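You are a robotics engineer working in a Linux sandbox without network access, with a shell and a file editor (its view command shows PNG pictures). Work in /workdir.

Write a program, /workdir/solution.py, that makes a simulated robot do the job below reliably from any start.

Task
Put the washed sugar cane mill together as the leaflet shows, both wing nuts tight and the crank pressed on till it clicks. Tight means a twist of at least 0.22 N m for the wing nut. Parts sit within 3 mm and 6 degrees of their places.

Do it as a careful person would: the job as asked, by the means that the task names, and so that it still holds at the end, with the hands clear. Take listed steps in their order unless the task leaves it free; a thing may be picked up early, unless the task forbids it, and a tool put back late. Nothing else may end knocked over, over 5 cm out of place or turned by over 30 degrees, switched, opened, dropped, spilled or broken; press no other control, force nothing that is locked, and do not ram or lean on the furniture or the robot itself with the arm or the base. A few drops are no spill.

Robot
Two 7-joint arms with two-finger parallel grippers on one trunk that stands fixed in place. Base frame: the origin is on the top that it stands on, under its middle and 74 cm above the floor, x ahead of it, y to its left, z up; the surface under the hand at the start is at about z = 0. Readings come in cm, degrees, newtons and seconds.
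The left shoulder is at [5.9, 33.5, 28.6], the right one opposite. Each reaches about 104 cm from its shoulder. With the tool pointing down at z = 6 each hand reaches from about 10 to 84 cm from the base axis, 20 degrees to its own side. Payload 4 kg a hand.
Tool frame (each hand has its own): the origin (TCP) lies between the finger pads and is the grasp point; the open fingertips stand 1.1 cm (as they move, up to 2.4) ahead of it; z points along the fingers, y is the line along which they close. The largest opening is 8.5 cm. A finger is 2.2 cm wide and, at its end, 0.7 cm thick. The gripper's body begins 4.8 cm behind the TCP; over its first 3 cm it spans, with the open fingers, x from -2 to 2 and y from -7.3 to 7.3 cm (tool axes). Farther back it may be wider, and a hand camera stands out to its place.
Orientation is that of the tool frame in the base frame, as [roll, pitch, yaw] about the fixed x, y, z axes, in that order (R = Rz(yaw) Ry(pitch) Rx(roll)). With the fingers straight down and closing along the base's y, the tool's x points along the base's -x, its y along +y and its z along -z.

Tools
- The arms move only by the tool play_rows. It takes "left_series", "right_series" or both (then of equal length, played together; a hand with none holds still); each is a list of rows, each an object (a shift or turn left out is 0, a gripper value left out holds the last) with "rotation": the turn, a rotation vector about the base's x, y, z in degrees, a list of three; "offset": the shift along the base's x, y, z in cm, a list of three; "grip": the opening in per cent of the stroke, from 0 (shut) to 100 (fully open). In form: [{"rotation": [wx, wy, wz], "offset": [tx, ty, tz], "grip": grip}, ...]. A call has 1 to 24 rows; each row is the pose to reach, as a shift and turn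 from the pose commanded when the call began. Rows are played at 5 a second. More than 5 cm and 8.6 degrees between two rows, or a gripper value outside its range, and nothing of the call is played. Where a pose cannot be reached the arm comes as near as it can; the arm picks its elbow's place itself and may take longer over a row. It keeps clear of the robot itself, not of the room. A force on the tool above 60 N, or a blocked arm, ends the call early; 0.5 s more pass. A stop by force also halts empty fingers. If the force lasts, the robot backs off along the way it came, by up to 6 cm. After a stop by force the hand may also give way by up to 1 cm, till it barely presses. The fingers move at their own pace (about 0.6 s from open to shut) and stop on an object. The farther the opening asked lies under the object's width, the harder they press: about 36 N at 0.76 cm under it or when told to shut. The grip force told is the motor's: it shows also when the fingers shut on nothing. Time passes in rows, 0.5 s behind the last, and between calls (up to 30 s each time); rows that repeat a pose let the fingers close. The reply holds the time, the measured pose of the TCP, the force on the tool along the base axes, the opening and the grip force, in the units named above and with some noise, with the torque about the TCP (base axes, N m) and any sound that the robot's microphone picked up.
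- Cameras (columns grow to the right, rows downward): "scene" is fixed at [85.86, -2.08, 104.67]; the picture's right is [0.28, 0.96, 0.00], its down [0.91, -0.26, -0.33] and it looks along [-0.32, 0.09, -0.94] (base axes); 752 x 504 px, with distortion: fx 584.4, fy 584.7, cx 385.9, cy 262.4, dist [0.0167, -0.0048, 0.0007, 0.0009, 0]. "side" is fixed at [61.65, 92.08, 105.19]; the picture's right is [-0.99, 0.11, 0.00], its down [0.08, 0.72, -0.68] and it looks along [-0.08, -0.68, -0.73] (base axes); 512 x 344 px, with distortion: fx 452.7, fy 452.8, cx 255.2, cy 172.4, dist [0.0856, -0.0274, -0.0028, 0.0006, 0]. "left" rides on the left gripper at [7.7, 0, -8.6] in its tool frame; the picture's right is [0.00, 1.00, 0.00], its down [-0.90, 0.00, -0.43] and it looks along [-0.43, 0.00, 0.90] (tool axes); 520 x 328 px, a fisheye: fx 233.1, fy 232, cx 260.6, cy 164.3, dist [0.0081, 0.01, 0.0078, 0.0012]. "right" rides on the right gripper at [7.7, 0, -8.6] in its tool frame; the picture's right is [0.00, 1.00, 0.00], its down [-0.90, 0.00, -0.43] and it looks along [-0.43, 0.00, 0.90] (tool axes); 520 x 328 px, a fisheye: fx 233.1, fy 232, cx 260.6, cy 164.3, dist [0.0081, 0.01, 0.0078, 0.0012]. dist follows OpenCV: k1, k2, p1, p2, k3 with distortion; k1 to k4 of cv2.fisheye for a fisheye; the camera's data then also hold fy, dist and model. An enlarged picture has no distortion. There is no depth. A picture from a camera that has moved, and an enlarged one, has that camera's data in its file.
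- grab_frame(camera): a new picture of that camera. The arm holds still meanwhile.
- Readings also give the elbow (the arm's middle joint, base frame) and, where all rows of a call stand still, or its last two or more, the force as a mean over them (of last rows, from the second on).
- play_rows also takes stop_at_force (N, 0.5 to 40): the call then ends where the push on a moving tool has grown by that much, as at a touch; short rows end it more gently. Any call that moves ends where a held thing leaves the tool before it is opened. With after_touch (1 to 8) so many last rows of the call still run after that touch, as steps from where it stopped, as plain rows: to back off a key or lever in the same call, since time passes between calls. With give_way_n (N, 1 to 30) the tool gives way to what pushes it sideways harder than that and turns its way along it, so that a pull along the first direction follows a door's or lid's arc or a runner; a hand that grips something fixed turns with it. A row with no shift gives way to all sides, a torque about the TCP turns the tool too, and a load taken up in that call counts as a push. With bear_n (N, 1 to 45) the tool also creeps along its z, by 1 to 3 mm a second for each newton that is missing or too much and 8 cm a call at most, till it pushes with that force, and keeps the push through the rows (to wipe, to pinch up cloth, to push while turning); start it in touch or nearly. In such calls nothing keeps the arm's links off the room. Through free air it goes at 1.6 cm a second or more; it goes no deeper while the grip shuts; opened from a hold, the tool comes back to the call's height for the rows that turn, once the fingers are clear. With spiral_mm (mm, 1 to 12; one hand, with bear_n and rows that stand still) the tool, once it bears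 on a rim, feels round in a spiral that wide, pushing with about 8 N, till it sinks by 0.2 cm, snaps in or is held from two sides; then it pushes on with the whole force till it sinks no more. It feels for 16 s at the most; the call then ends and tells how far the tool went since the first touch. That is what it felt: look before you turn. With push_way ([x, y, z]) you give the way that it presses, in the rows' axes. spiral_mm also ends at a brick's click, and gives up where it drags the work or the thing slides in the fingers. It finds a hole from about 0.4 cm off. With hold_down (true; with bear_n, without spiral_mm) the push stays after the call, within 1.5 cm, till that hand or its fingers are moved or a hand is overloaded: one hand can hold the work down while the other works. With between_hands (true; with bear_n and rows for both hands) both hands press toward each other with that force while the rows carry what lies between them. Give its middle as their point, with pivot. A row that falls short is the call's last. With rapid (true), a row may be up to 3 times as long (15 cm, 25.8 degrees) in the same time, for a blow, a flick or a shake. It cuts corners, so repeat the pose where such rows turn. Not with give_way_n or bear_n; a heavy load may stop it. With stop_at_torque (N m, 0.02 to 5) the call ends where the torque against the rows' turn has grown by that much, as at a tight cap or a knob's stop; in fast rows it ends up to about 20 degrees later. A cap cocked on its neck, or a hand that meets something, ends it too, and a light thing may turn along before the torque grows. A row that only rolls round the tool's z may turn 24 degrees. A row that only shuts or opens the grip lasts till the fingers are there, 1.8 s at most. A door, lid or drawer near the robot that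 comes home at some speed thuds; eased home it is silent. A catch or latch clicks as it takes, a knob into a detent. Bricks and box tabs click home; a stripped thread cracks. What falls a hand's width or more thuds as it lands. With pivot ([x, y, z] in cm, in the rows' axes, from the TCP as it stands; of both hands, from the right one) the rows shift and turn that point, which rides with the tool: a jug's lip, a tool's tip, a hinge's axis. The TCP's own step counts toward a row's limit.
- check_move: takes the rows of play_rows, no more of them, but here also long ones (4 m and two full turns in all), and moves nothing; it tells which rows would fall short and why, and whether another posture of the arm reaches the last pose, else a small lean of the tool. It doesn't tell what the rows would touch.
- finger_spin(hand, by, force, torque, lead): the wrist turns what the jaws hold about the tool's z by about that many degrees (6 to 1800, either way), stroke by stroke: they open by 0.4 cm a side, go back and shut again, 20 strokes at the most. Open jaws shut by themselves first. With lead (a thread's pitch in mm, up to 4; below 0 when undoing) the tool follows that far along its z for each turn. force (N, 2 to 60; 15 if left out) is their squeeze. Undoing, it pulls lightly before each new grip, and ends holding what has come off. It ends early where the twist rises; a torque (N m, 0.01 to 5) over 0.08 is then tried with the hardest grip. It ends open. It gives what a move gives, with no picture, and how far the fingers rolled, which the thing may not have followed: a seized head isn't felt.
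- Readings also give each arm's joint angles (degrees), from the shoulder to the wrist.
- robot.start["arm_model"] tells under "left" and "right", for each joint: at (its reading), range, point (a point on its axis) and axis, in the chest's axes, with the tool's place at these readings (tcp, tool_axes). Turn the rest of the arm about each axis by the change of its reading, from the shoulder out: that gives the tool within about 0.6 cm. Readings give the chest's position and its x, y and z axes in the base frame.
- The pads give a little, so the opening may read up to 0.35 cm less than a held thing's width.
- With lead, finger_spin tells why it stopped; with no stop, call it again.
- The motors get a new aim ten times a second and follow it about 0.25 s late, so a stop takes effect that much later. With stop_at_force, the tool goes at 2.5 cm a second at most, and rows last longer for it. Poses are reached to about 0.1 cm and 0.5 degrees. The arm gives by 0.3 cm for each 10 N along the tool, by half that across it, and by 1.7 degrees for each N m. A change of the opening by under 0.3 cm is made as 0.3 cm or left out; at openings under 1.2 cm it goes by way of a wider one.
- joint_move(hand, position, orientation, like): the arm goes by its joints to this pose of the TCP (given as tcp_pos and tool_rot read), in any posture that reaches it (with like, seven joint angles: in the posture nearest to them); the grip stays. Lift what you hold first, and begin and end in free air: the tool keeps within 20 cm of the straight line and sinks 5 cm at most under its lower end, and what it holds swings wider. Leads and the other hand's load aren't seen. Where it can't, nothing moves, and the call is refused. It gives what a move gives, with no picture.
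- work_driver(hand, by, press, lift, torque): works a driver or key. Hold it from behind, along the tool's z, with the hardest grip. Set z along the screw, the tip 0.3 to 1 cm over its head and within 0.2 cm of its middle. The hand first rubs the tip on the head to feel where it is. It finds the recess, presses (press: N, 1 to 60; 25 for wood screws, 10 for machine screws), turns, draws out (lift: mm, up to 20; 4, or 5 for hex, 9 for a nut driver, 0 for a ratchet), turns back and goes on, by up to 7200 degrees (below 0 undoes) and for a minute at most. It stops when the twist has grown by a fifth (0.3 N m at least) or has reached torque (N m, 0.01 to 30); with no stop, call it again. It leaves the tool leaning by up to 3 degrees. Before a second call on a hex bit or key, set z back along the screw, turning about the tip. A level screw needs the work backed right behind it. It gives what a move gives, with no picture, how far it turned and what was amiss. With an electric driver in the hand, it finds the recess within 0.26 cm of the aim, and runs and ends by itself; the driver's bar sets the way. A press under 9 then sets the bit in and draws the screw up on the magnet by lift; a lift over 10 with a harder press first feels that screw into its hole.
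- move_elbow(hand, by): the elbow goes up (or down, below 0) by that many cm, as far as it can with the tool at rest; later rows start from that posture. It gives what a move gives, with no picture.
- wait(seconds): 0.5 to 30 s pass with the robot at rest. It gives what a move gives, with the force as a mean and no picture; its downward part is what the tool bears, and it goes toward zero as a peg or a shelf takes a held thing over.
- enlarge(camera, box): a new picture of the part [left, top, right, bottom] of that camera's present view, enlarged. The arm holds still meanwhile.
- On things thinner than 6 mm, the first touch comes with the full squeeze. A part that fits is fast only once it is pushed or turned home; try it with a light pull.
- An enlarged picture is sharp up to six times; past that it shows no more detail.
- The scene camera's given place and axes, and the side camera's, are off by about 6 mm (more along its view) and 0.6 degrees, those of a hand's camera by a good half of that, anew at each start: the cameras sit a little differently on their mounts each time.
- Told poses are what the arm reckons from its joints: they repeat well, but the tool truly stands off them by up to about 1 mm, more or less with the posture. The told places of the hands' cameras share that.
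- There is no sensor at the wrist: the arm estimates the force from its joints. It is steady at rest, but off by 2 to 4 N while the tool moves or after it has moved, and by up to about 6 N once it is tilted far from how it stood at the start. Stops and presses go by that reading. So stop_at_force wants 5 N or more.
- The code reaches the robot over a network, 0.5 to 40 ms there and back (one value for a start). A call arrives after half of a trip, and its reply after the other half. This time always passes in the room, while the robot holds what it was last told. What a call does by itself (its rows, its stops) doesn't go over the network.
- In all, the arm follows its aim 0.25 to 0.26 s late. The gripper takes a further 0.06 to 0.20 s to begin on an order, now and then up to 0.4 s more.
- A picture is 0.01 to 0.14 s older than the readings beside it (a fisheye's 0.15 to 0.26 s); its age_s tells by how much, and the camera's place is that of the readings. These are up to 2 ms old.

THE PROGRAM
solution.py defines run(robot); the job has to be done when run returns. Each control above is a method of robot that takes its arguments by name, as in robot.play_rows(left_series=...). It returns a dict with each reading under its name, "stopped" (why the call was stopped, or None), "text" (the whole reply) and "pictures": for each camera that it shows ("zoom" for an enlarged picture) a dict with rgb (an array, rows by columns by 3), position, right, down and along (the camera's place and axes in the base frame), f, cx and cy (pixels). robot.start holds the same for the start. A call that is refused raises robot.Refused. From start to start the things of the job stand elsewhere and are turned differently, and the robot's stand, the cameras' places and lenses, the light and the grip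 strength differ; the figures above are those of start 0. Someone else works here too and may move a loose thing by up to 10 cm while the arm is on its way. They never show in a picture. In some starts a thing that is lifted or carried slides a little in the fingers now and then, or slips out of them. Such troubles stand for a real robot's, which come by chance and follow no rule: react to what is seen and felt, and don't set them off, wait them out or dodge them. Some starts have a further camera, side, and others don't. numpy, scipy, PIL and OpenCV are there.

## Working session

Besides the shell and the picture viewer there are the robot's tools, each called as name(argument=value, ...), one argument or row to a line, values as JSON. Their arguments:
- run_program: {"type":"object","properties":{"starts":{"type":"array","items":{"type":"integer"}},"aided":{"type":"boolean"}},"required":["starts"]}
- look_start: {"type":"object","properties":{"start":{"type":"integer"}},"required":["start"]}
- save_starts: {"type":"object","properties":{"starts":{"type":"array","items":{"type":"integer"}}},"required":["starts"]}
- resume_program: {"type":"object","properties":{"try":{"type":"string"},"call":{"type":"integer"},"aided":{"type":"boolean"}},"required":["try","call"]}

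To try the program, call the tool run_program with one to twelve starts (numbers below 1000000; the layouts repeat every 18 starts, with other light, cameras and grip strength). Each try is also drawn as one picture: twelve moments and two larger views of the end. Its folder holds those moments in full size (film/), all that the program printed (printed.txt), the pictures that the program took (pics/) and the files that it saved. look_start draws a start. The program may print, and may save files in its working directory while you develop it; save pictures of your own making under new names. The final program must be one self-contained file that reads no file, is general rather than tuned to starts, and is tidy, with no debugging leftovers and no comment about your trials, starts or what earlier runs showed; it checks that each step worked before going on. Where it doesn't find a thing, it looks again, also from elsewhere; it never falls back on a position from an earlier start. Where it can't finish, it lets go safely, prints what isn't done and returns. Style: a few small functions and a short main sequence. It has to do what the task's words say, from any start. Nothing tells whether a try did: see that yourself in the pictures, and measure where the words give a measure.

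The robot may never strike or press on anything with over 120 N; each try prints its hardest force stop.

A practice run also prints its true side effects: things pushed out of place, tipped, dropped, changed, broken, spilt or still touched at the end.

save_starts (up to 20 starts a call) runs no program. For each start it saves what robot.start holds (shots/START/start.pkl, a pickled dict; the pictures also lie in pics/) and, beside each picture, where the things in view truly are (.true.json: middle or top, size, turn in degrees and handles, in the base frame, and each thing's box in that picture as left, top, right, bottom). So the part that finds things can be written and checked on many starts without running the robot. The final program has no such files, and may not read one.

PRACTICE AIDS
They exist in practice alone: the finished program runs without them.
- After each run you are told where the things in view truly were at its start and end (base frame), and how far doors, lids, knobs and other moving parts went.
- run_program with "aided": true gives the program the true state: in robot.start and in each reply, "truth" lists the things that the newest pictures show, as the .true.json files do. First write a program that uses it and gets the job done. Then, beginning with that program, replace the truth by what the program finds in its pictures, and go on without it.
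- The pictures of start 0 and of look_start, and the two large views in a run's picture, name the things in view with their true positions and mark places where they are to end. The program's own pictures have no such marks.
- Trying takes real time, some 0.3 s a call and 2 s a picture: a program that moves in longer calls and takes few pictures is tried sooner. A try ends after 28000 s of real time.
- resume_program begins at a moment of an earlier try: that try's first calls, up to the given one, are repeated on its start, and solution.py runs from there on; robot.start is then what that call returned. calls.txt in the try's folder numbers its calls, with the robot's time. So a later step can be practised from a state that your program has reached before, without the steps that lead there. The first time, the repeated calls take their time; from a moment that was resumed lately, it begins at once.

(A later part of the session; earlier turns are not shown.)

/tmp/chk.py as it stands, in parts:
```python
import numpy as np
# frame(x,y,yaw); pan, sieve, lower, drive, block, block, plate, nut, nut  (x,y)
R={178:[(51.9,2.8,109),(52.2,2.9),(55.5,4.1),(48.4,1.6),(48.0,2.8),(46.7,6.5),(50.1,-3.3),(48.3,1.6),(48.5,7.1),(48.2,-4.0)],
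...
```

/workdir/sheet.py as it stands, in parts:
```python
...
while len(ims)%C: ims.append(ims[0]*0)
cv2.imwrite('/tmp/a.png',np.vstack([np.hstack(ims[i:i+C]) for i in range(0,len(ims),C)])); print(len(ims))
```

run_program(
  starts=[203,198,202,205,206,208,210,211,213,214,217],
)

```text
start 203: the program ran to its end; ended at 1531 s after 941 calls; force stops 0; side effects: none; picture: runs/067_start203/film.png
truly, at the start (base frame, cm): blue mill frame middle [49.2, 6.8, 7.6], turned 99.0 degrees; juice pan middle [50.5, -30.3, 1.9], turned 90.0 degrees; sieve plate middle [58.0, -17.0, 2.9], turned 90.0 degrees; grooved lower roller middle [50.3, 33.4, 2.8], turned -178.0 degrees; fluted drive roller middle [42.7, 34.4, 2.8], turned -177.0 degrees; brass bearing block middle [51.3, -39.9, 1.6], turned 97.0 degrees; brass bearing block middle [53.8, -7.3, 1.6], turned -30.0 degrees; blue top plate middle [46.5, -16.3, 2.0], turned 179.0 degrees; wing nut middle [58.5, 38.0, 1.6], turned -99.0 degrees; wing nut middle [55.2, 50.2, 0.8], turned -94.0 degrees; mill crank middle [62.0, 30.7, 2.1], turned -177.0 degrees; cane mill leaflet middle [19.5, -1.0, 13.3], turned 79.0 degrees; long dark parts board middle [53.7, 34.5, 0.8], turned 93.0 degrees; wide dark parts board middle [50.5, -22.5, 0.9], turned 90.0 degrees
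truly, at the end (base frame, cm): blue mill frame middle [49.2, 6.7, 7.6], turned 99.0 degrees; juice pan middle [49.3, 6.7, 2.5], turned 99.0 degrees; sieve plate middle [52.7, 7.3, 3.9], turned 99.0 degrees; grooved lower roller middle [45.5, 6.1, 6.4], turned -170.0 degrees; fluted drive roller middle [45.3, 7.4, 10.6], turned 10.0 degrees; brass bearing block middle [46.3, 1.0, 8.5], turned 100.0 degrees; brass bearing block middle [44.6, 11.2, 8.5], turned -80.0 degrees; blue top plate middle [45.4, 6.1, 12.6], turned 99.0 degrees; wing nut middle [44.5, 0.7, 14.9], turned 85.0 degrees; wing nut middle [46.5, 11.6, 14.9], turned 97.0 degrees; mill crank middle [43.9, 17.7, 6.8], turned 9.0 degrees
fit_part: the right arm was stopped on its way
fit_part: the top plate has left the fingers
fit_part: the top plate has left the fingers
fit_part: the top plate does not pass from hand to hand
fit_part: the wing nut has left the fingers
fit_part: the wing nut has left the fingers
fit_part: the wing nut has moved
fit_part: the wing nut does not go in
The mill is put together: both wing nuts are tight and the crank has clicked on.

start 198: the program ran to its end; ended at 1535 s after 916 calls; force stops 0; side effects: none; picture: runs/067_start198/film.png
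truly, at the start (base frame, cm): blue mill frame middle [46.1, -0.7, 7.6], turned 117.0 degrees; juice pan middle [74.0, -26.2, 1.9], turned -133.0 degrees; sieve plate middle [67.2, -13.4, 2.9], turned 135.0 degrees; grooved lower roller middle [24.7, 13.7, 2.8], turned -132.0 degrees; fluted drive roller middle [18.7, 9.0, 2.8], turned -131.0 degrees; brass bearing block middle [74.7, -16.9, 2.4], turned 35.0 degrees; brass bearing block middle [56.5, -15.2, 2.4], turned 155.0 degrees; blue top plate middle [54.3, -25.0, 1.6], turned 46.0 degrees; wing nut middle [25.3, 28.7, 1.6], turned 44.0 degrees; wing nut middle [30.7, 30.6, 1.6], turned 38.0 degrees; mill crank middle [34.7, 20.3, 2.1], turned -131.0 degrees; cane mill leaflet middle [22.2, -19.2, 13.3], turned 131.0 degrees; long dark parts board middle [26.2, 17.0, 0.8], turned 139.0 degrees; wide dark parts board middle [65.8, -22.6, 0.9], turned 135.0 degrees
truly, at the end (base frame, cm): blue mill frame middle [46.1, -0.7, 7.6], turned 117.0 degrees; juice pan middle [46.3, -0.6, 2.5], turned 117.0 degrees; sieve plate middle [49.5, 0.9, 3.9], turned -63.0 degrees; grooved lower roller middle [42.8, -2.5, 6.4], turned 27.0 degrees; fluted drive roller middle [42.2, -1.3, 10.6], turned 27.0 degrees; brass bearing block middle [40.4, 2.2, 8.5], turned -63.0 degrees; brass bearing block middle [45.1, -7.1, 8.5], turned 117.0 degrees; blue top plate middle [42.7, -2.5, 12.6], turned 117.0 degrees; wing nut middle [43.4, -7.9, 14.9], turned -179.0 degrees; wing nut middle [42.1, 3.1, 14.9], turned 174.0 degrees; mill crank middle [37.8, 8.2, 6.8], turned 26.0 degrees
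fit_part: the bearing block has left the fingers
fit_part: the bearing block has left the fingers
fit_part: the bearing block has left the fingers
fit_part: the wing nut has left the fingers
The mill is put together: both wing nuts are tight and the crank has clicked on.

start 202: the program ran to its end; ended at 1197 s after 742 calls; force stops 0; side effects: none; picture: runs/067_start202/film.png
truly, at the start (base frame, cm): blue mill frame middle [52.2, -6.7, 7.6], turned 102.0 degrees; juice pan middle [50.5, -40.3, 1.9], turned 90.0 degrees; sieve plate middle [58.0, -27.0, 2.9], turned 90.0 degrees; grooved lower roller middle [47.5, 25.5, 2.8], turned 179.0 degrees; fluted drive roller middle [40.0, 26.9, 2.8], turned -180.0 degrees; brass bearing block middle [54.3, -46.8, 1.6], turned 79.0 degrees; brass bearing block middle [52.3, -24.7, 2.4], turned 112.0 degrees; blue top plate middle [38.8, -28.2, 1.6], turned 137.0 degrees; wing nut middle [55.3, 31.5, 1.6], turned -87.0 degrees; wing nut middle [56.9, 41.3, 0.8], turned 154.0 degrees; mill crank middle [59.1, 22.3, 2.1], turned 180.0 degrees; long dark parts board middle [51.0, 26.5, 0.8], turned 90.0 degrees; cane mill leaflet middle [19.2, -6.0, 13.3], turned 91.0 degrees; wide dark parts board middle [50.5, -32.5, 0.9], turned 90.0 degrees
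truly, at the end (base frame, cm): blue mill frame middle [52.2, -6.7, 7.6], turned 103.0 degrees; juice pan middle [52.5, -6.6, 2.5], turned 103.0 degrees; sieve plate middle [55.9, -5.9, 3.9], turned 103.0 degrees; grooved lower roller middle [48.6, -7.6, 6.4], turned 12.0 degrees; fluted drive roller middle [48.3, -6.3, 10.6], turned 13.0 degrees; brass bearing block middle [49.7, -12.6, 8.5], turned 102.0 degrees; brass bearing block middle [47.5, -2.4, 8.5], turned 102.0 degrees; blue top plate middle [48.6, -7.4, 12.6], turned -77.0 degrees; wing nut middle [49.3, -2.0, 14.9], turned -72.0 degrees; wing nut middle [47.8, -13.0, 14.9], turned 96.0 degrees; mill crank middle [46.4, 3.9, 6.8], turned 12.0 degrees
The mill is put together: both wing nuts are tight and the crank has clicked on.

start 205: the program ran to its end; ended at 1262 s after 793 calls; force stops 0; side effects: none; picture: runs/067_start205/film.png
truly, at the start (base frame, cm): blue mill frame middle [51.3, -4.7, 7.6], turned 73.0 degrees; juice pan middle [51.0, -47.6, 1.7], turned -5.0 degrees; sieve plate middle [59.3, -27.2, 2.9], turned 90.0 degrees; grooved lower roller middle [48.5, 24.0, 2.8], turned -178.0 degrees; fluted drive roller middle [40.9, 25.1, 2.8], turned -177.0 degrees; brass bearing block middle [54.4, -33.7, 2.4], turned -123.0 degrees; brass bearing block middle [54.9, -21.2, 2.4], turned 27.0 degrees; blue top plate middle [44.3, -27.2, 2.0], turned 90.0 degrees; wing nut middle [61.0, 30.4, 1.6], turned 84.0 degrees; wing nut middle [59.5, 41.0, 0.8], turned -49.0 degrees; mill crank middle [60.2, 21.5, 2.1], turned -177.0 degrees; cane mill leaflet middle [21.5, -6.3, 13.3], turned 93.0 degrees; long dark parts board middle [51.9, 25.2, 0.8], turned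 93.0 degrees
truly, at the end (base frame, cm): blue mill frame middle [51.2, -4.7, 7.6], turned 73.0 degrees; juice pan middle [51.5, -4.8, 2.5], turned 73.0 degrees; sieve plate middle [54.8, -5.8, 3.9], turned 72.0 degrees; grooved lower roller middle [47.6, -3.6, 6.4], turned 163.0 degrees; fluted drive roller middle [48.1, -2.4, 10.6], turned -17.0 degrees; brass bearing block middle [49.2, 1.3, 8.5], turned -107.0 degrees; brass bearing block middle [46.1, -8.6, 8.5], turned -107.0 degrees; blue top plate middle [47.6, -3.6, 12.6], turned 73.0 degrees; wing nut middle [51.0, 0.8, 14.9], turned 107.0 degrees; wing nut middle [44.3, -8.0, 14.9], turned -87.0 degrees; mill crank middle [51.4, 7.4, 6.8], turned -18.0 degrees
fit_part: the juice pan has left the fingers
fit_part: the bearing block has left the fingers
fit_part: the wing nut has left the fingers
The mill is put together: both wing nuts are tight and the crank has clicked on.

start 206: the program ran to its end; ended at 1362 s after 826 calls; force stops 0; side effects: none; picture: runs/067_start206/film.png
truly, at the start (base frame, cm): blue mill frame middle [46.7, 9.7, 7.6], turned 97.0 degrees; juice pan middle [44.1, -35.1, 1.7], turned 147.0 degrees; sieve plate middle [53.2, -12.8, 2.9], turned 96.0 degrees; grooved lower roller middle [42.6, 42.4, 2.8], turned 174.0 degrees; fluted drive roller middle [35.2, 44.1, 2.8], turned 175.0 degrees; brass bearing block middle [46.4, -19.4, 2.4], turned 18.0 degrees; brass bearing block middle [46.7, -3.5, 1.6], turned 118.0 degrees; blue top plate middle [38.3, -14.3, 2.0], turned 96.0 degrees; wing nut middle [48.5, 49.3, 1.5], turned -55.0 degrees; wing nut middle [55.5, 53.9, 1.5], turned -34.0 degrees; mill crank middle [54.1, 38.7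, 2.1], turned 178.0 degrees; cane mill leaflet middle [15.7, -0.9, 13.3], turned 90.0 degrees; long dark parts board middle [46.2, 43.2, 0.8], turned 88.0 degrees; wide dark parts board middle [46.3, -19.0, 0.9], turned 96.0 degrees
truly, at the end (base frame, cm): blue mill frame middle [46.7, 9.7, 7.6], turned 97.0 degrees; juice pan middle [47.0, 9.7, 2.5], turned 97.0 degrees; sieve plate middle [50.4, 10.2, 3.9], turned 97.0 degrees; grooved lower roller middle [43.0, 9.3, 6.4], turned 7.0 degrees; fluted drive roller middle [42.9, 10.5, 10.6], turned 7.0 degrees; brass bearing block middle [42.4, 14.4, 8.5], turned -83.0 degrees; brass bearing block middle [43.6, 4.1, 8.5], turned 97.0 degrees; blue top plate middle [43.0, 9.2, 12.6], turned 97.0 degrees; wing nut middle [41.7, 3.9, 14.9], turned -86.0 degrees; wing nut middle [44.3, 14.6, 14.9], turned 105.0 degrees; mill crank middle [41.9, 20.9, 6.8], turned 6.0 degrees
fit_part: the juice pan has moved
fit_part: something is in the way
fit_part: the wing nut has left the fingers
fit_part: something is in the way
The mill is put together: both wing nuts are tight and the crank has clicked on.

start 208: the program ran to its end; ended at 1276 s after 769 calls; force stops 0; side effects: none; picture: runs/067_start208/film.png
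truly, at the start (base frame, cm): blue mill frame middle [47.8, -3.9, 7.6], turned 126.0 degrees; juice pan middle [80.3, -25.0, 1.9], turned -141.0 degrees; sieve plate middle [67.2, -13.4, 2.9], turned 135.0 degrees; grooved lower roller middle [24.9, 14.1, 2.8], turned -134.0 degrees; fluted drive roller middle [18.8, 9.6, 2.8], turned -133.0 degrees; brass bearing block middle [65.9, -21.3, 2.4], turned 80.0 degrees; brass bearing block middle [61.5, -5.1, 0.9], turned -49.0 degrees; blue top plate middle [53.2, -24.4, 1.6], turned 17.0 degrees; wing nut middle [29.0, 24.5, 1.6], turned 179.0 degrees; wing nut middle [21.3, 35.8, 0.8], turned -38.0 degrees; mill crank middle [35.1, 20.4, 2.1], turned -133.0 degrees; cane mill leaflet middle [26.2, -26.6, 13.3], turned 133.0 degrees; long dark parts board middle [26.6, 17.3, 0.8], turned 137.0 degrees; wide dark parts board middle [65.8, -22.6, 0.9], turned 135.0 degrees
truly, at the end (base frame, cm): blue mill frame middle [47.8, -4.0, 7.6], turned 126.0 degrees; juice pan middle [48.0, -3.8, 2.5], turned 125.0 degrees; sieve plate middle [50.8, -1.8, 3.9], turned 126.0 degrees; grooved lower roller middle [44.8, -6.2, 6.4], turned 35.0 degrees; fluted drive roller middle [44.0, -5.1, 10.6], turned 36.0 degrees; brass bearing block middle [41.7, -1.9, 8.5], turned 125.0 degrees; brass bearing block middle [47.8, -10.4, 8.5], turned 125.0 degrees; blue top plate middle [44.8, -6.2, 12.6], turned -54.0 degrees; wing nut middle [43.3, -0.8, 14.9], turned -96.0 degrees; wing nut middle [46.2, -11.5, 14.9], turned 171.0 degrees; mill crank middle [38.2, 3.5, 6.8], turned 35.0 degrees
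The mill is put together: both wing nuts are tight and the crank has clicked on.

start 210: the program ran to its end; ended at 1223 s after 750 calls; force stops 0; side effects: none; picture: runs/067_start210/film.png
truly, at the start (base frame, cm): blue mill frame middle [49.6, -1.3, 7.6], turned 153.0 degrees; juice pan middle [80.3, -29.3, 1.7], turned -129.0 degrees; sieve plate middle [66.5, -11.7, 2.9], turned 139.0 degrees; grooved lower roller middle [22.6, 16.3, 2.8], turned -136.0 degrees; fluted drive roller middle [16.3, 12.0, 2.8], turned -135.0 degrees; brass bearing block middle [73.4, -16.6, 2.4], turned 47.0 degrees; brass bearing block middle [59.2, -14.7, 2.4], turned 139.0 degrees; blue top plate middle [59.7, -29.9, 1.6], turned 176.0 degrees; wing nut middle [28.7, 28.3, 1.6], turned 76.0 degrees; wing nut middle [23.8, 32.2, 1.6], turned -52.0 degrees; mill crank middle [33.1, 22.2, 2.1], turned -135.0 degrees; long dark parts board middle [24.4, 19.4, 0.8], turned 135.0 degrees; cane mill leaflet middle [27.9, -27.5, 13.3], turned 129.0 degrees
truly, at the end (base frame, cm): blue mill frame middle [49.6, -1.3, 7.6], turned 154.0 degrees; juice pan middle [49.7, -1.1, 2.5], turned 153.0 degrees; sieve plate middle [51.2, 2.0, 3.9], turned 153.0 degrees; grooved lower roller middle [48.0, -4.7, 6.4], turned 63.0 degrees; fluted drive roller middle [46.8, -4.0, 10.6], turned 64.0 degrees; brass bearing block middle [43.2, -2.3, 8.5], turned 154.0 degrees; brass bearing block middle [52.6, -7.0, 8.5], turned 154.0 degrees; blue top plate middle [48.0, -4.6, 12.6], turned 154.0 degrees; wing nut middle [51.7, -8.7, 14.9], turned -84.0 degrees; wing nut middle [44.1, -0.6, 14.9], turned -72.0 degrees; mill crank middle [37.6, 0.9, 6.8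], turned 63.0 degrees
The mill is put together: both wing nuts are tight and the crank has clicked on.

start 211: the program ran to its end; ended at 1317 s after 801 calls; force stops 0; side effects: none; picture: runs/067_start211/film.png
truly, at the start (base frame, cm): blue mill frame middle [46.5, -3.4, 7.6], turned 110.0 degrees; juice pan middle [79.0, -22.4, 1.9], turned -22.0 degrees; sieve plate middle [66.6, -11.4, 2.9], turned 136.0 degrees; grooved lower roller middle [26.0, 17.1, 2.8], turned -144.0 degrees; fluted drive roller middle [19.2, 13.7, 2.8], turned -143.0 degrees; brass bearing block middle [69.2, -17.8, 2.4], turned 162.0 degrees; brass bearing block middle [63.0, -15.4, 2.4], turned 42.0 degrees; blue top plate middle [54.3, -23.4, 1.6], turned 72.0 degrees; wing nut middle [23.9, 27.4, 1.6], turned -138.0 degrees; wing nut middle [21.3, 36.2, 0.8], turned 116.0 degrees; mill crank middle [37.2, 21.5, 2.1], turned -143.0 degrees; cane mill leaflet middle [23.4, -24.4, 13.3], turned 138.0 degrees; long dark parts board middle [28.2, 20.0, 0.8], turned 127.0 degrees; wide dark parts board middle [65.4, -20.6, 0.9], turned 136.0 degrees
truly, at the end (base frame, cm): blue mill frame middle [46.5, -3.4, 7.6], turned 110.0 degrees; juice pan middle [46.7, -3.3, 2.5], turned 110.0 degrees; sieve plate middle [49.9, -2.1, 3.9], turned -70.0 degrees; grooved lower roller middle [42.9, -4.7, 6.4], turned 20.0 degrees; fluted drive roller middle [42.5, -3.4, 10.6], turned 20.0 degrees; brass bearing block middle [41.2, 0.2, 8.5], turned 110.0 degrees; brass bearing block middle [44.7, -9.6, 8.5], turned 110.0 degrees; blue top plate middle [43.0, -4.6, 12.6], turned 110.0 degrees; wing nut middle [42.9, -10.2, 14.9], turned -97.0 degrees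; wing nut middle [43.0, 0.9, 14.9], turned -91.0 degrees; mill crank middle [39.3, 6.4, 6.8], turned 19.0 degrees
fit_part: the juice pan has left the fingers
The mill is put together: both wing nuts are tight and the crank has clicked on.

start 213: the program ran to its end; ended at 1265 s after 781 calls; force stops 0; side effects: none; picture: runs/067_start213/film.png
truly, at the start (base frame, cm): blue mill frame middle [49.2, -3.5, 7.6], turned 152.0 degrees; juice pan middle [73.5, -35.5, 1.8], turned 167.0 degrees; sieve plate middle [67.2, -13.4, 2.9], turned 135.0 degrees; grooved lower roller middle [25.3, 16.5, 2.8], turned -139.0 degrees; fluted drive roller middle [18.8, 12.5, 2.8], turned -138.0 degrees; brass bearing block middle [67.0, -18.2, 2.4], turned 29.0 degrees; brass bearing block middle [62.7, -12.8, 2.4], turned -156.0 degrees; blue top plate middle [56.6, -24.0, 2.0], turned 135.0 degrees; wing nut middle [27.0, 30.8, 1.6], turned 46.0 degrees; wing nut middle [20.2, 39.8, 0.8], turned 58.0 degrees; mill crank middle [36.0, 21.8, 2.1], turned -138.0 degrees; cane mill leaflet middle [30.2, -28.8, 13.3], turned 130.0 degrees; long dark parts board middle [27.2, 19.5, 0.8], turned 132.0 degrees; wide dark parts board middle [65.8, -22.6, 0.9], turned 135.0 degrees
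truly, at the end (base frame, cm): blue mill frame middle [49.2, -3.5, 7.6], turned 152.0 degrees; juice pan middle [49.4, -3.3, 2.5], turned 152.0 degrees; sieve plate middle [51.0, -0.2, 3.9], turned 152.0 degrees; grooved lower roller middle [47.6, -6.9, 6.4], turned -118.0 degrees; fluted drive roller middle [46.4, -6.2, 10.6], turned 62.0 degrees; brass bearing block middle [52.1, -9.2, 8.5], turned 152.0 degrees; brass bearing block middle [42.9, -4.4, 8.5], turned -28.0 degrees; blue top plate middle [47.5, -6.9, 12.6], turned 152.0 degrees; wing nut middle [43.8, -2.7, 14.9], turned -87.0 degrees; wing nut middle [51.2, -10.9, 14.9], turned -107.0 degrees; mill crank middle [37.4, -1.0, 6.8], turned 62.0 degrees
fit_part: the bearing block has moved
The mill is put together: both wing nuts are tight and the crank has clicked on.

start 214: the program ran to its end; ended at 1191 s after 733 calls; force stops 0; side effects: none; picture: runs/067_start214/film.png
truly, at the start (base frame, cm): blue mill frame middle [51.9, 2.8, 7.6], turned 109.0 degrees; juice pan middle [58.8, -33.5, 1.9], turned -130.0 degrees; sieve plate middle [59.8, -17.5, 2.9], turned 95.0 degrees; grooved lower roller middle [47.2, 37.4, 2.8], turned 170.0 degrees; fluted drive roller middle [39.9, 39.6, 2.8], turned 172.0 degrees; brass bearing block middle [56.8, -20.3, 2.4], turned 26.0 degrees; brass bearing block middle [51.3, -13.2, 2.4], turned -11.0 degrees; blue top plate middle [44.9, -18.7, 2.0], turned 95.0 degrees; wing nut middle [54.3, 44.2, 1.5], turned -157.0 degrees; wing nut middle [54.2, 49.0, 1.6], turned 125.0 degrees; mill crank middle [58.4, 33.0, 2.1], turned 174.0 degrees; long dark parts board middle [50.8, 38.0, 0.8], turned 84.0 degrees; cane mill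 leaflet middle [19.9, 2.1, 13.3], turned 80.0 degrees; wide dark parts board middle [52.8, -23.6, 0.9], turned 95.0 degrees
truly, at the end (base frame, cm): blue mill frame middle [51.9, 2.8, 7.6], turned 109.0 degrees; juice pan middle [52.2, 2.8, 2.5], turned 109.0 degrees; sieve plate middle [55.5, 3.9, 3.9], turned 109.0 degrees; grooved lower roller middle [48.3, 1.6, 6.4], turned 16.0 degrees; fluted drive roller middle [48.0, 2.8, 10.6], turned 19.0 degrees; brass bearing block middle [50.0, -3.3, 8.5], turned 109.0 degrees; brass bearing block middle [46.7, 6.5, 8.5], turned 109.0 degrees; blue top plate middle [48.3, 1.6, 12.6], turned 109.0 degrees; wing nut middle [48.5, 7.1, 14.9], turned 108.0 degrees; wing nut middle [48.2, -3.9, 14.9], turned -82.0 degrees; mill crank middle [44.9, 12.7, 6.8], turned 18.0 degrees
The mill is put together: both wing nuts are tight and the crank has clicked on.

start 217: the program ran to its end; ended at 1385 s after 854 calls; force stops 0; side effects: none; picture: runs/067_start217/film.png
truly, at the start (base frame, cm): blue mill frame middle [50.2, -3.3, 7.6], turned 69.0 degrees; juice pan middle [53.4, -44.1, 1.9], turned 177.0 degrees; sieve plate middle [58.4, -28.8, 2.9], turned 92.0 degrees; grooved lower roller middle [49.2, 26.3, 2.8], turned 171.0 degrees; fluted drive roller middle [41.8, 28.4, 2.8], turned 172.0 degrees; brass bearing block middle [61.2, -37.2, 2.4], turned 15.0 degrees; brass bearing block middle [54.4, -16.6, 1.6], turned 83.0 degrees; blue top plate middle [43.4, -29.2, 2.0], turned 92.0 degrees; wing nut middle [57.4, 34.2, 1.9], turned 85.0 degrees; wing nut middle [63.8, 38.9, 0.7], turned -145.0 degrees; mill crank middle [60.4, 22.2, 2.1], turned 175.0 degrees; long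 dark parts board middle [52.8, 27.0, 0.8], turned 85.0 degrees; cane mill leaflet middle [20.6, 4.1, 13.3], turned 87.0 degrees; wide dark parts board middle [51.1, -34.5, 0.9], turned 92.0 degrees
truly, at the end (base frame, cm): blue mill frame middle [50.1, -3.3, 7.6], turned 69.0 degrees; juice pan middle [50.3, -3.5, 2.5], turned 70.0 degrees; sieve plate middle [53.6, -4.7, 3.9], turned 70.0 degrees; grooved lower roller middle [46.6, -2.0, 6.4], turned 159.0 degrees; fluted drive roller middle [47.1, -0.8, 10.6], turned -21.0 degrees; brass bearing block middle [48.4, 2.9, 8.5], turned 69.0 degrees; brass bearing block middle [44.7, -6.9, 8.5], turned 69.0 degrees; blue top plate middle [46.6, -2.0, 12.6], turned 70.0 degrees; wing nut middle [43.0, -6.2, 14.9], turned -77.0 degrees; wing nut middle [50.2, 2.2, 14.9], turned -66.0 degrees; mill crank middle [51.0, 8.8, 6.8], turned -21.0 degrees
fit_part: the bearing block is not between the fingers
fit_part: the bearing block has left the fingers
fit_part: the wing nut has left the fingers
fit_part: the wing nut has left the fingers
fit_part: the wing nut has left the fingers
fit_part: the wing nut has left the fingers
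fit_part: the crank has left the fingers
The mill is put together: both wing nuts are tight and the crank has clicked on.
```

```bash
cd /workdir && cmp solution.py old/solution_067.py && cmp solution.py runs/067_start217/solution.py && echo same && python3 - <<'E'
s=open('/tmp/chk.py').read()
R='''R={203:[(49.2,6.7,99),(49.3,6.7),(52.7,7.3),(45.5,6.1),(45.3,7.4),(46.3,1.0),(44.6,11.2),(45.4,6.1),(44.5,0.7),(46.5,11.6)],
198:[(46.1,-0.7,117),(46.3,-0.6),(49.5,0.9),(42.8,-2.5),(42.2,-1.3),(40.4,2.2),(45.1,-7.1),(42.7,-2.5),(43.4,-7.9),(42.1,3.1)],
202:[(52.2,-6.7,103),(52.5,-6.6),(55.9,-5.9),(48.6,-7.6),(48.3,-6.3),(49.7,-12.6),(47.5,-2.4),(48.6,-7.4),(49.3,-2.0),(47.8,-13.0)],
205:[(51.2,-4.7,73),(51.5,-4.8),(54.8,-5.8),(47.6,-3.6),(48.1,-2.4),(49.2,1.3),(46.1,-8.6),(47.6,-3.6),(51.0,0.8),(44.3,-8.0)],
206:[(46.7,9.7,97),(47.0,9.7),(50.4,10.2),(43.0,9.3),(42.9,10.5),(42.4,14.4),(43.6,4.1),(43.0,9.2),(41.7,3.9),(44.3,14.6)],
208:[(47.8,-4.0,126),(48.0,-3.8),(50.8,-1.8),(44.8,-6.2),(44.0,-5.1),(41.7,-1.9),(47.8,-10.4),(44.8,-6.2),(43.3,-0.8),(46.2,-11.5)],
210:[(49.6,-1.3,154),(49.7,-1.1),(51.2,2.0),(48.0,-4.7),(46.8,-4.0),(43.2,-2.3),(52.6,-7.0),(48.0,-4.6),(51.7,-8.7),(44.1,-0.6)],
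211:[(46.5,-3.4,110),(46.7,-3.3),(49.9,-2.1),(42.9,-4.7),(42.5,-3.4),(41.2,0.2),(44.7,-9.6),(43.0,-4.6),(42.9,-10.2),(43.0,0.9)],
213:[(49.2,-3.5,152),(49.4,-3.3),(51.0,-0.2),(47.6,-6.9),(46.4,-6.2),(52.1,-9.2),(42.9,-4.4),(47.5,-6.9),(43.8,-2.7),(51.2,-10.9)],
214:[(51.9,2.8,109),(52.2,2.8),(55.5,3.9),(48.3,1.6),(48.0,2.8),(50.0,-3.3),(46.7,6.5),(48.3,1.6),(48.5,7.1),(48.2,-3.9)],
217:[(50.1,-3.3,69),(50.3,-3.5),(53.6,-4.7),(46.6,-2.0),(47.1,-0.8),(48.4,2.9),(44.7,-6.9),(46.6,-2.0),(43.0,-6.2),(50.2,2.2)]}
'''
exec('import numpy as np\n'+R+s[s.index('B=['):])
import cv2,glob
ims=[]
for k in R_ if False else [203,198,202,205,206,208,210,211,213,214,217]:
    im=cv2.imread(f'runs/067_start{k}/film.png')[600:1000,20:620].copy(); cv2.putText(im,str(k),(8,28),0,0.9,(0,0,255),2); ims.append(im)
ims.append(ims[0]*0)
cv2.imwrite('/tmp/a.png',np.vstack([np.hstack(ims[i:i+3]) for i in range(0,12,3)]))
E
grep -c "has left the fingers" runs/067_*/printed.txt; grep -n -i "open(\|truth\|pickle\|imwrite\|debug" solution.py; grep -n -i "stop\|block" runs/067_start203/calls.txt | head
```

```text
same
203 [np.float64(1.5), np.float64(2.0), np.float64(0.3), np.float64(0.4), np.float64(0.4), np.float64(0.8), np.float64(0.8), np.float64(1.0), np.float64(0.7)]
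198 [np.float64(0.3), np.float64(1.2), np.float64(1.1), np.float64(1.0), np.float64(0.4), np.float64(0.5), np.float64(1.0), np.float64(0.2), np.float64(0.2)]
202 [np.float64(0.7), np.float64(0.6), np.float64(0.9), np.float64(0.9), np.float64(0.2), np.float64(1.6), np.float64(1.7), np.float64(0.9), np.float64(0.7)]
205 [np.float64(0.7), np.float64(0.1), np.float64(0.1), np.float64(1.4), np.float64(1.2), np.float64(0.3), np.float64(0.1), np.float64(0.6), np.float64(0.6)]
206 [np.float64(0.6), np.float64(0.5), np.float64(0.7), np.float64(1.2), np.float64(0.8), np.float64(0.3), np.float64(0.6), np.float64(0.6), np.float64(0.9)]
208 [np.float64(0.5), np.float64(0.3), np.float64(0.5), np.float64(0.5), np.float64(1.0), np.float64(0.3), np.float64(0.5), np.float64(1.0), np.float64(0.9)]
210 [np.float64(0.3), np.float64(0.8), np.float64(0.5), np.float64(1.2), np.float64(1.2), np.float64(0.4), np.float64(1.0), np.float64(0.9), np.float64(0.9)]
211 [np.float64(0.4), np.float64(1.3), np.float64(0.6), np.float64(0.4), np.float64(0.3), np.float64(0.4), np.float64(1.0), np.float64(0.6), np.float64(0.5)]
213 [np.float64(0.9), np.float64(0.4), np.float64(1.8), np.float64(1.4), np.float64(1.0), np.float64(0.7), np.float64(1.0), np.float64(0.7), np.float64(0.9)]
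214 [np.float64(1.0), np.float64(1.3), np.float64(0.4), np.float64(1.0), np.float64(0.6), np.float64(0.6), np.float64(0.4), np.float64(0.6), np.float64(0.8)]
217 [np.float64(1.2), np.float64(0.6), np.float64(0.5), np.float64(1.0), np.float64(0.5), np.float64(0.9), np.float64(0.5), np.float64(1.0), np.float64(0.4)]
runs/067_start198/printed.txt:4
runs/067_start202/printed.txt:0
runs/067_start203/printed.txt:4
runs/067_start205/printed.txt:3
runs/067_start206/printed.txt:1
runs/067_start208/printed.txt:0
runs/067_start210/printed.txt:0
runs/067_start211/printed.txt:1
runs/067_start213/printed.txt:0
runs/067_start214/printed.txt:0
runs/067_start217/printed.txt:6
```

View /tmp/a.png

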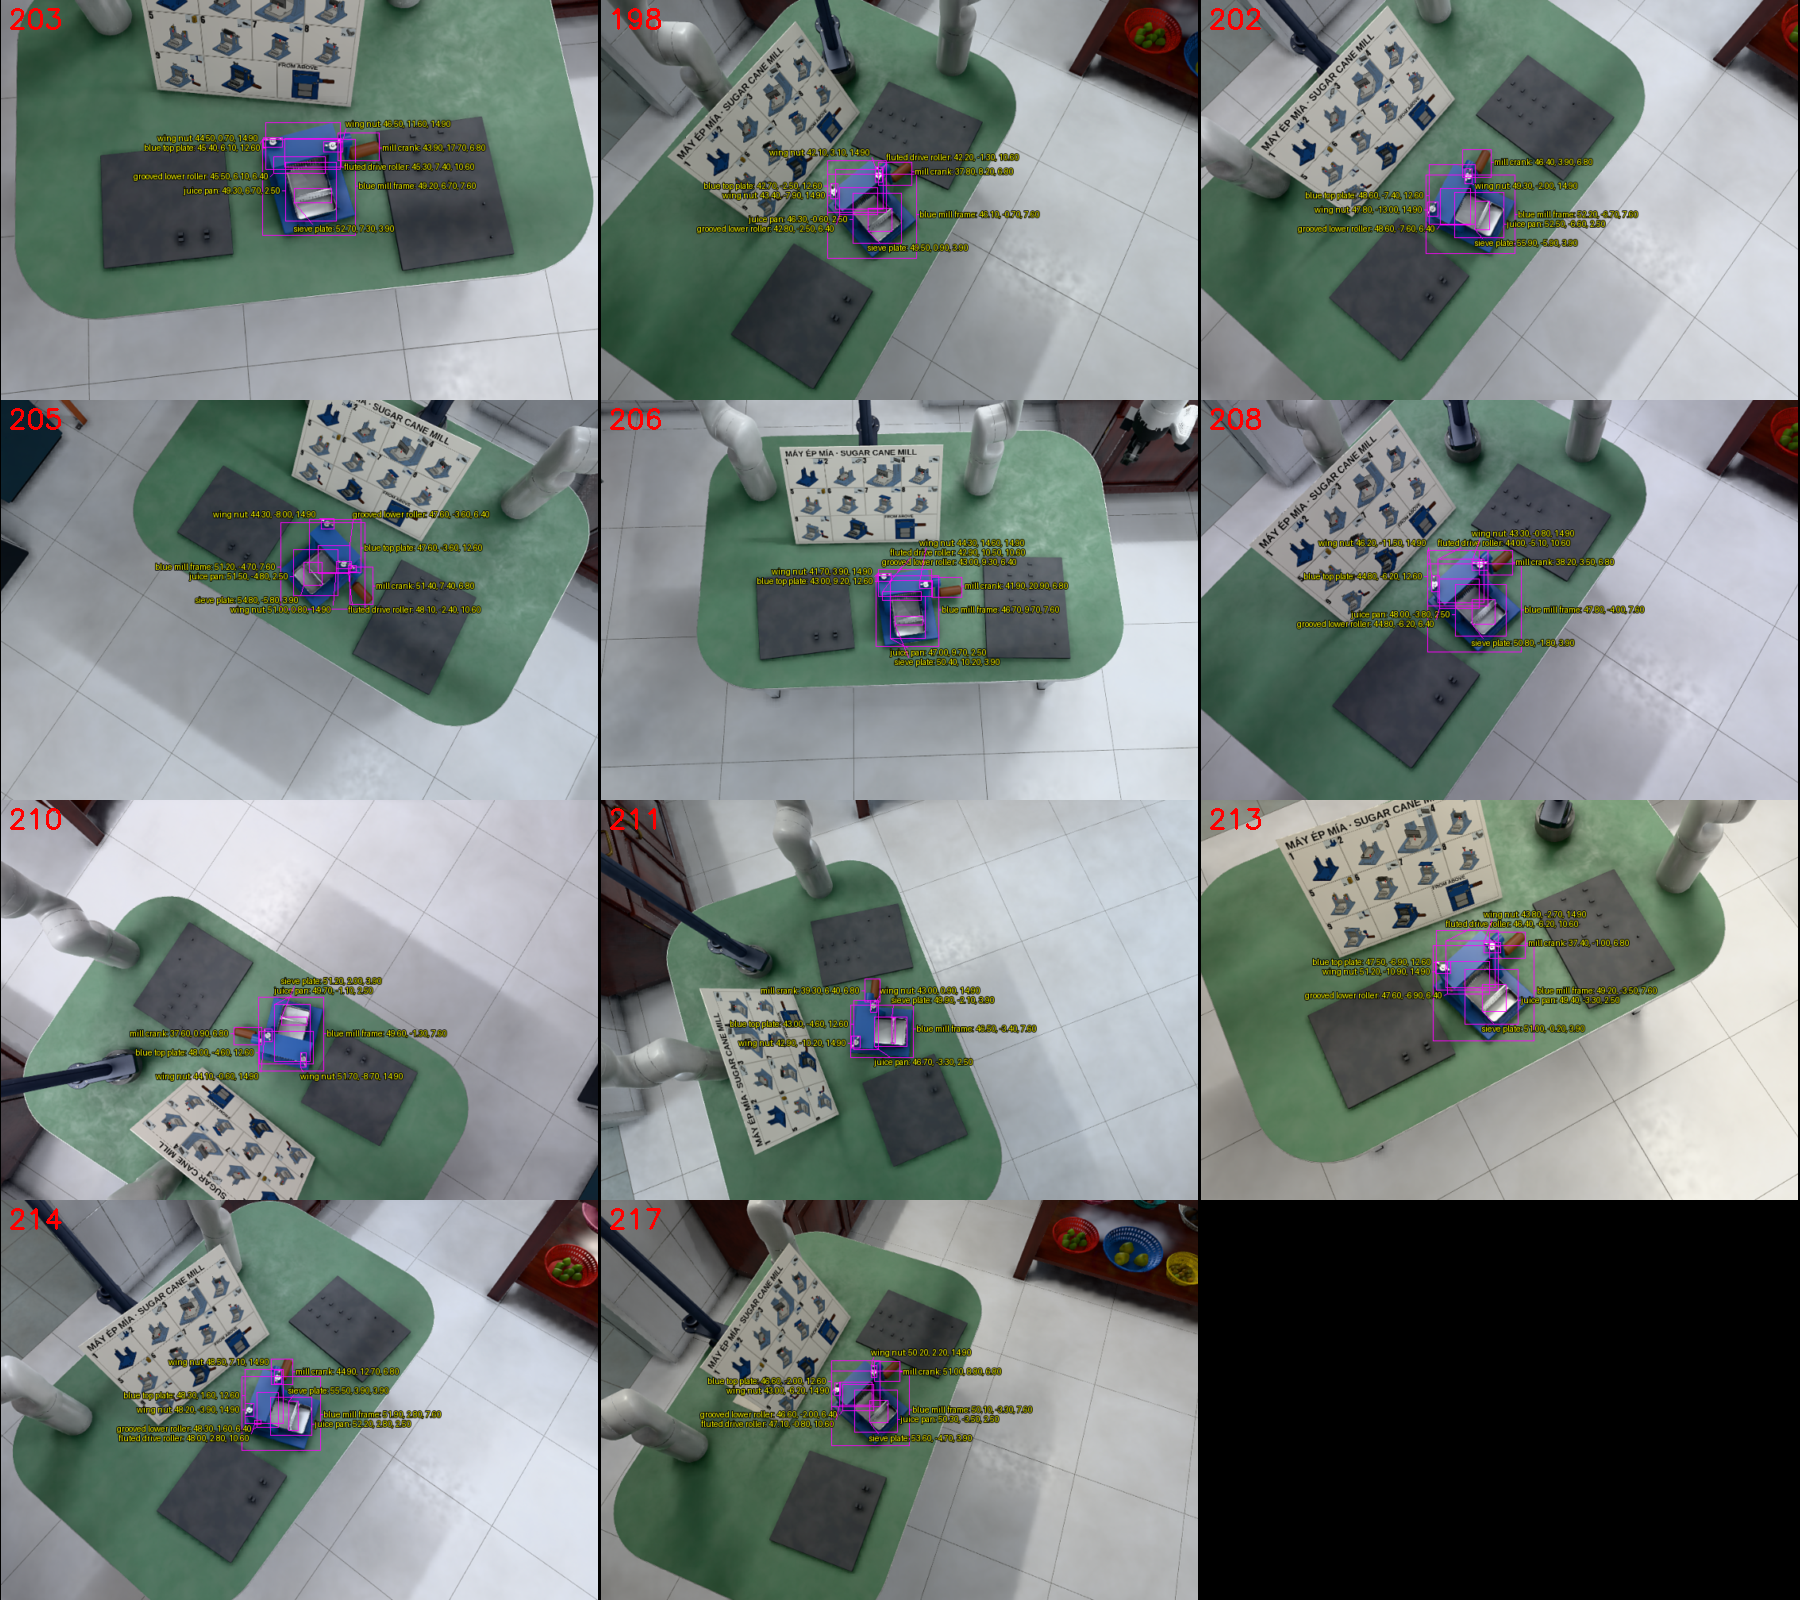

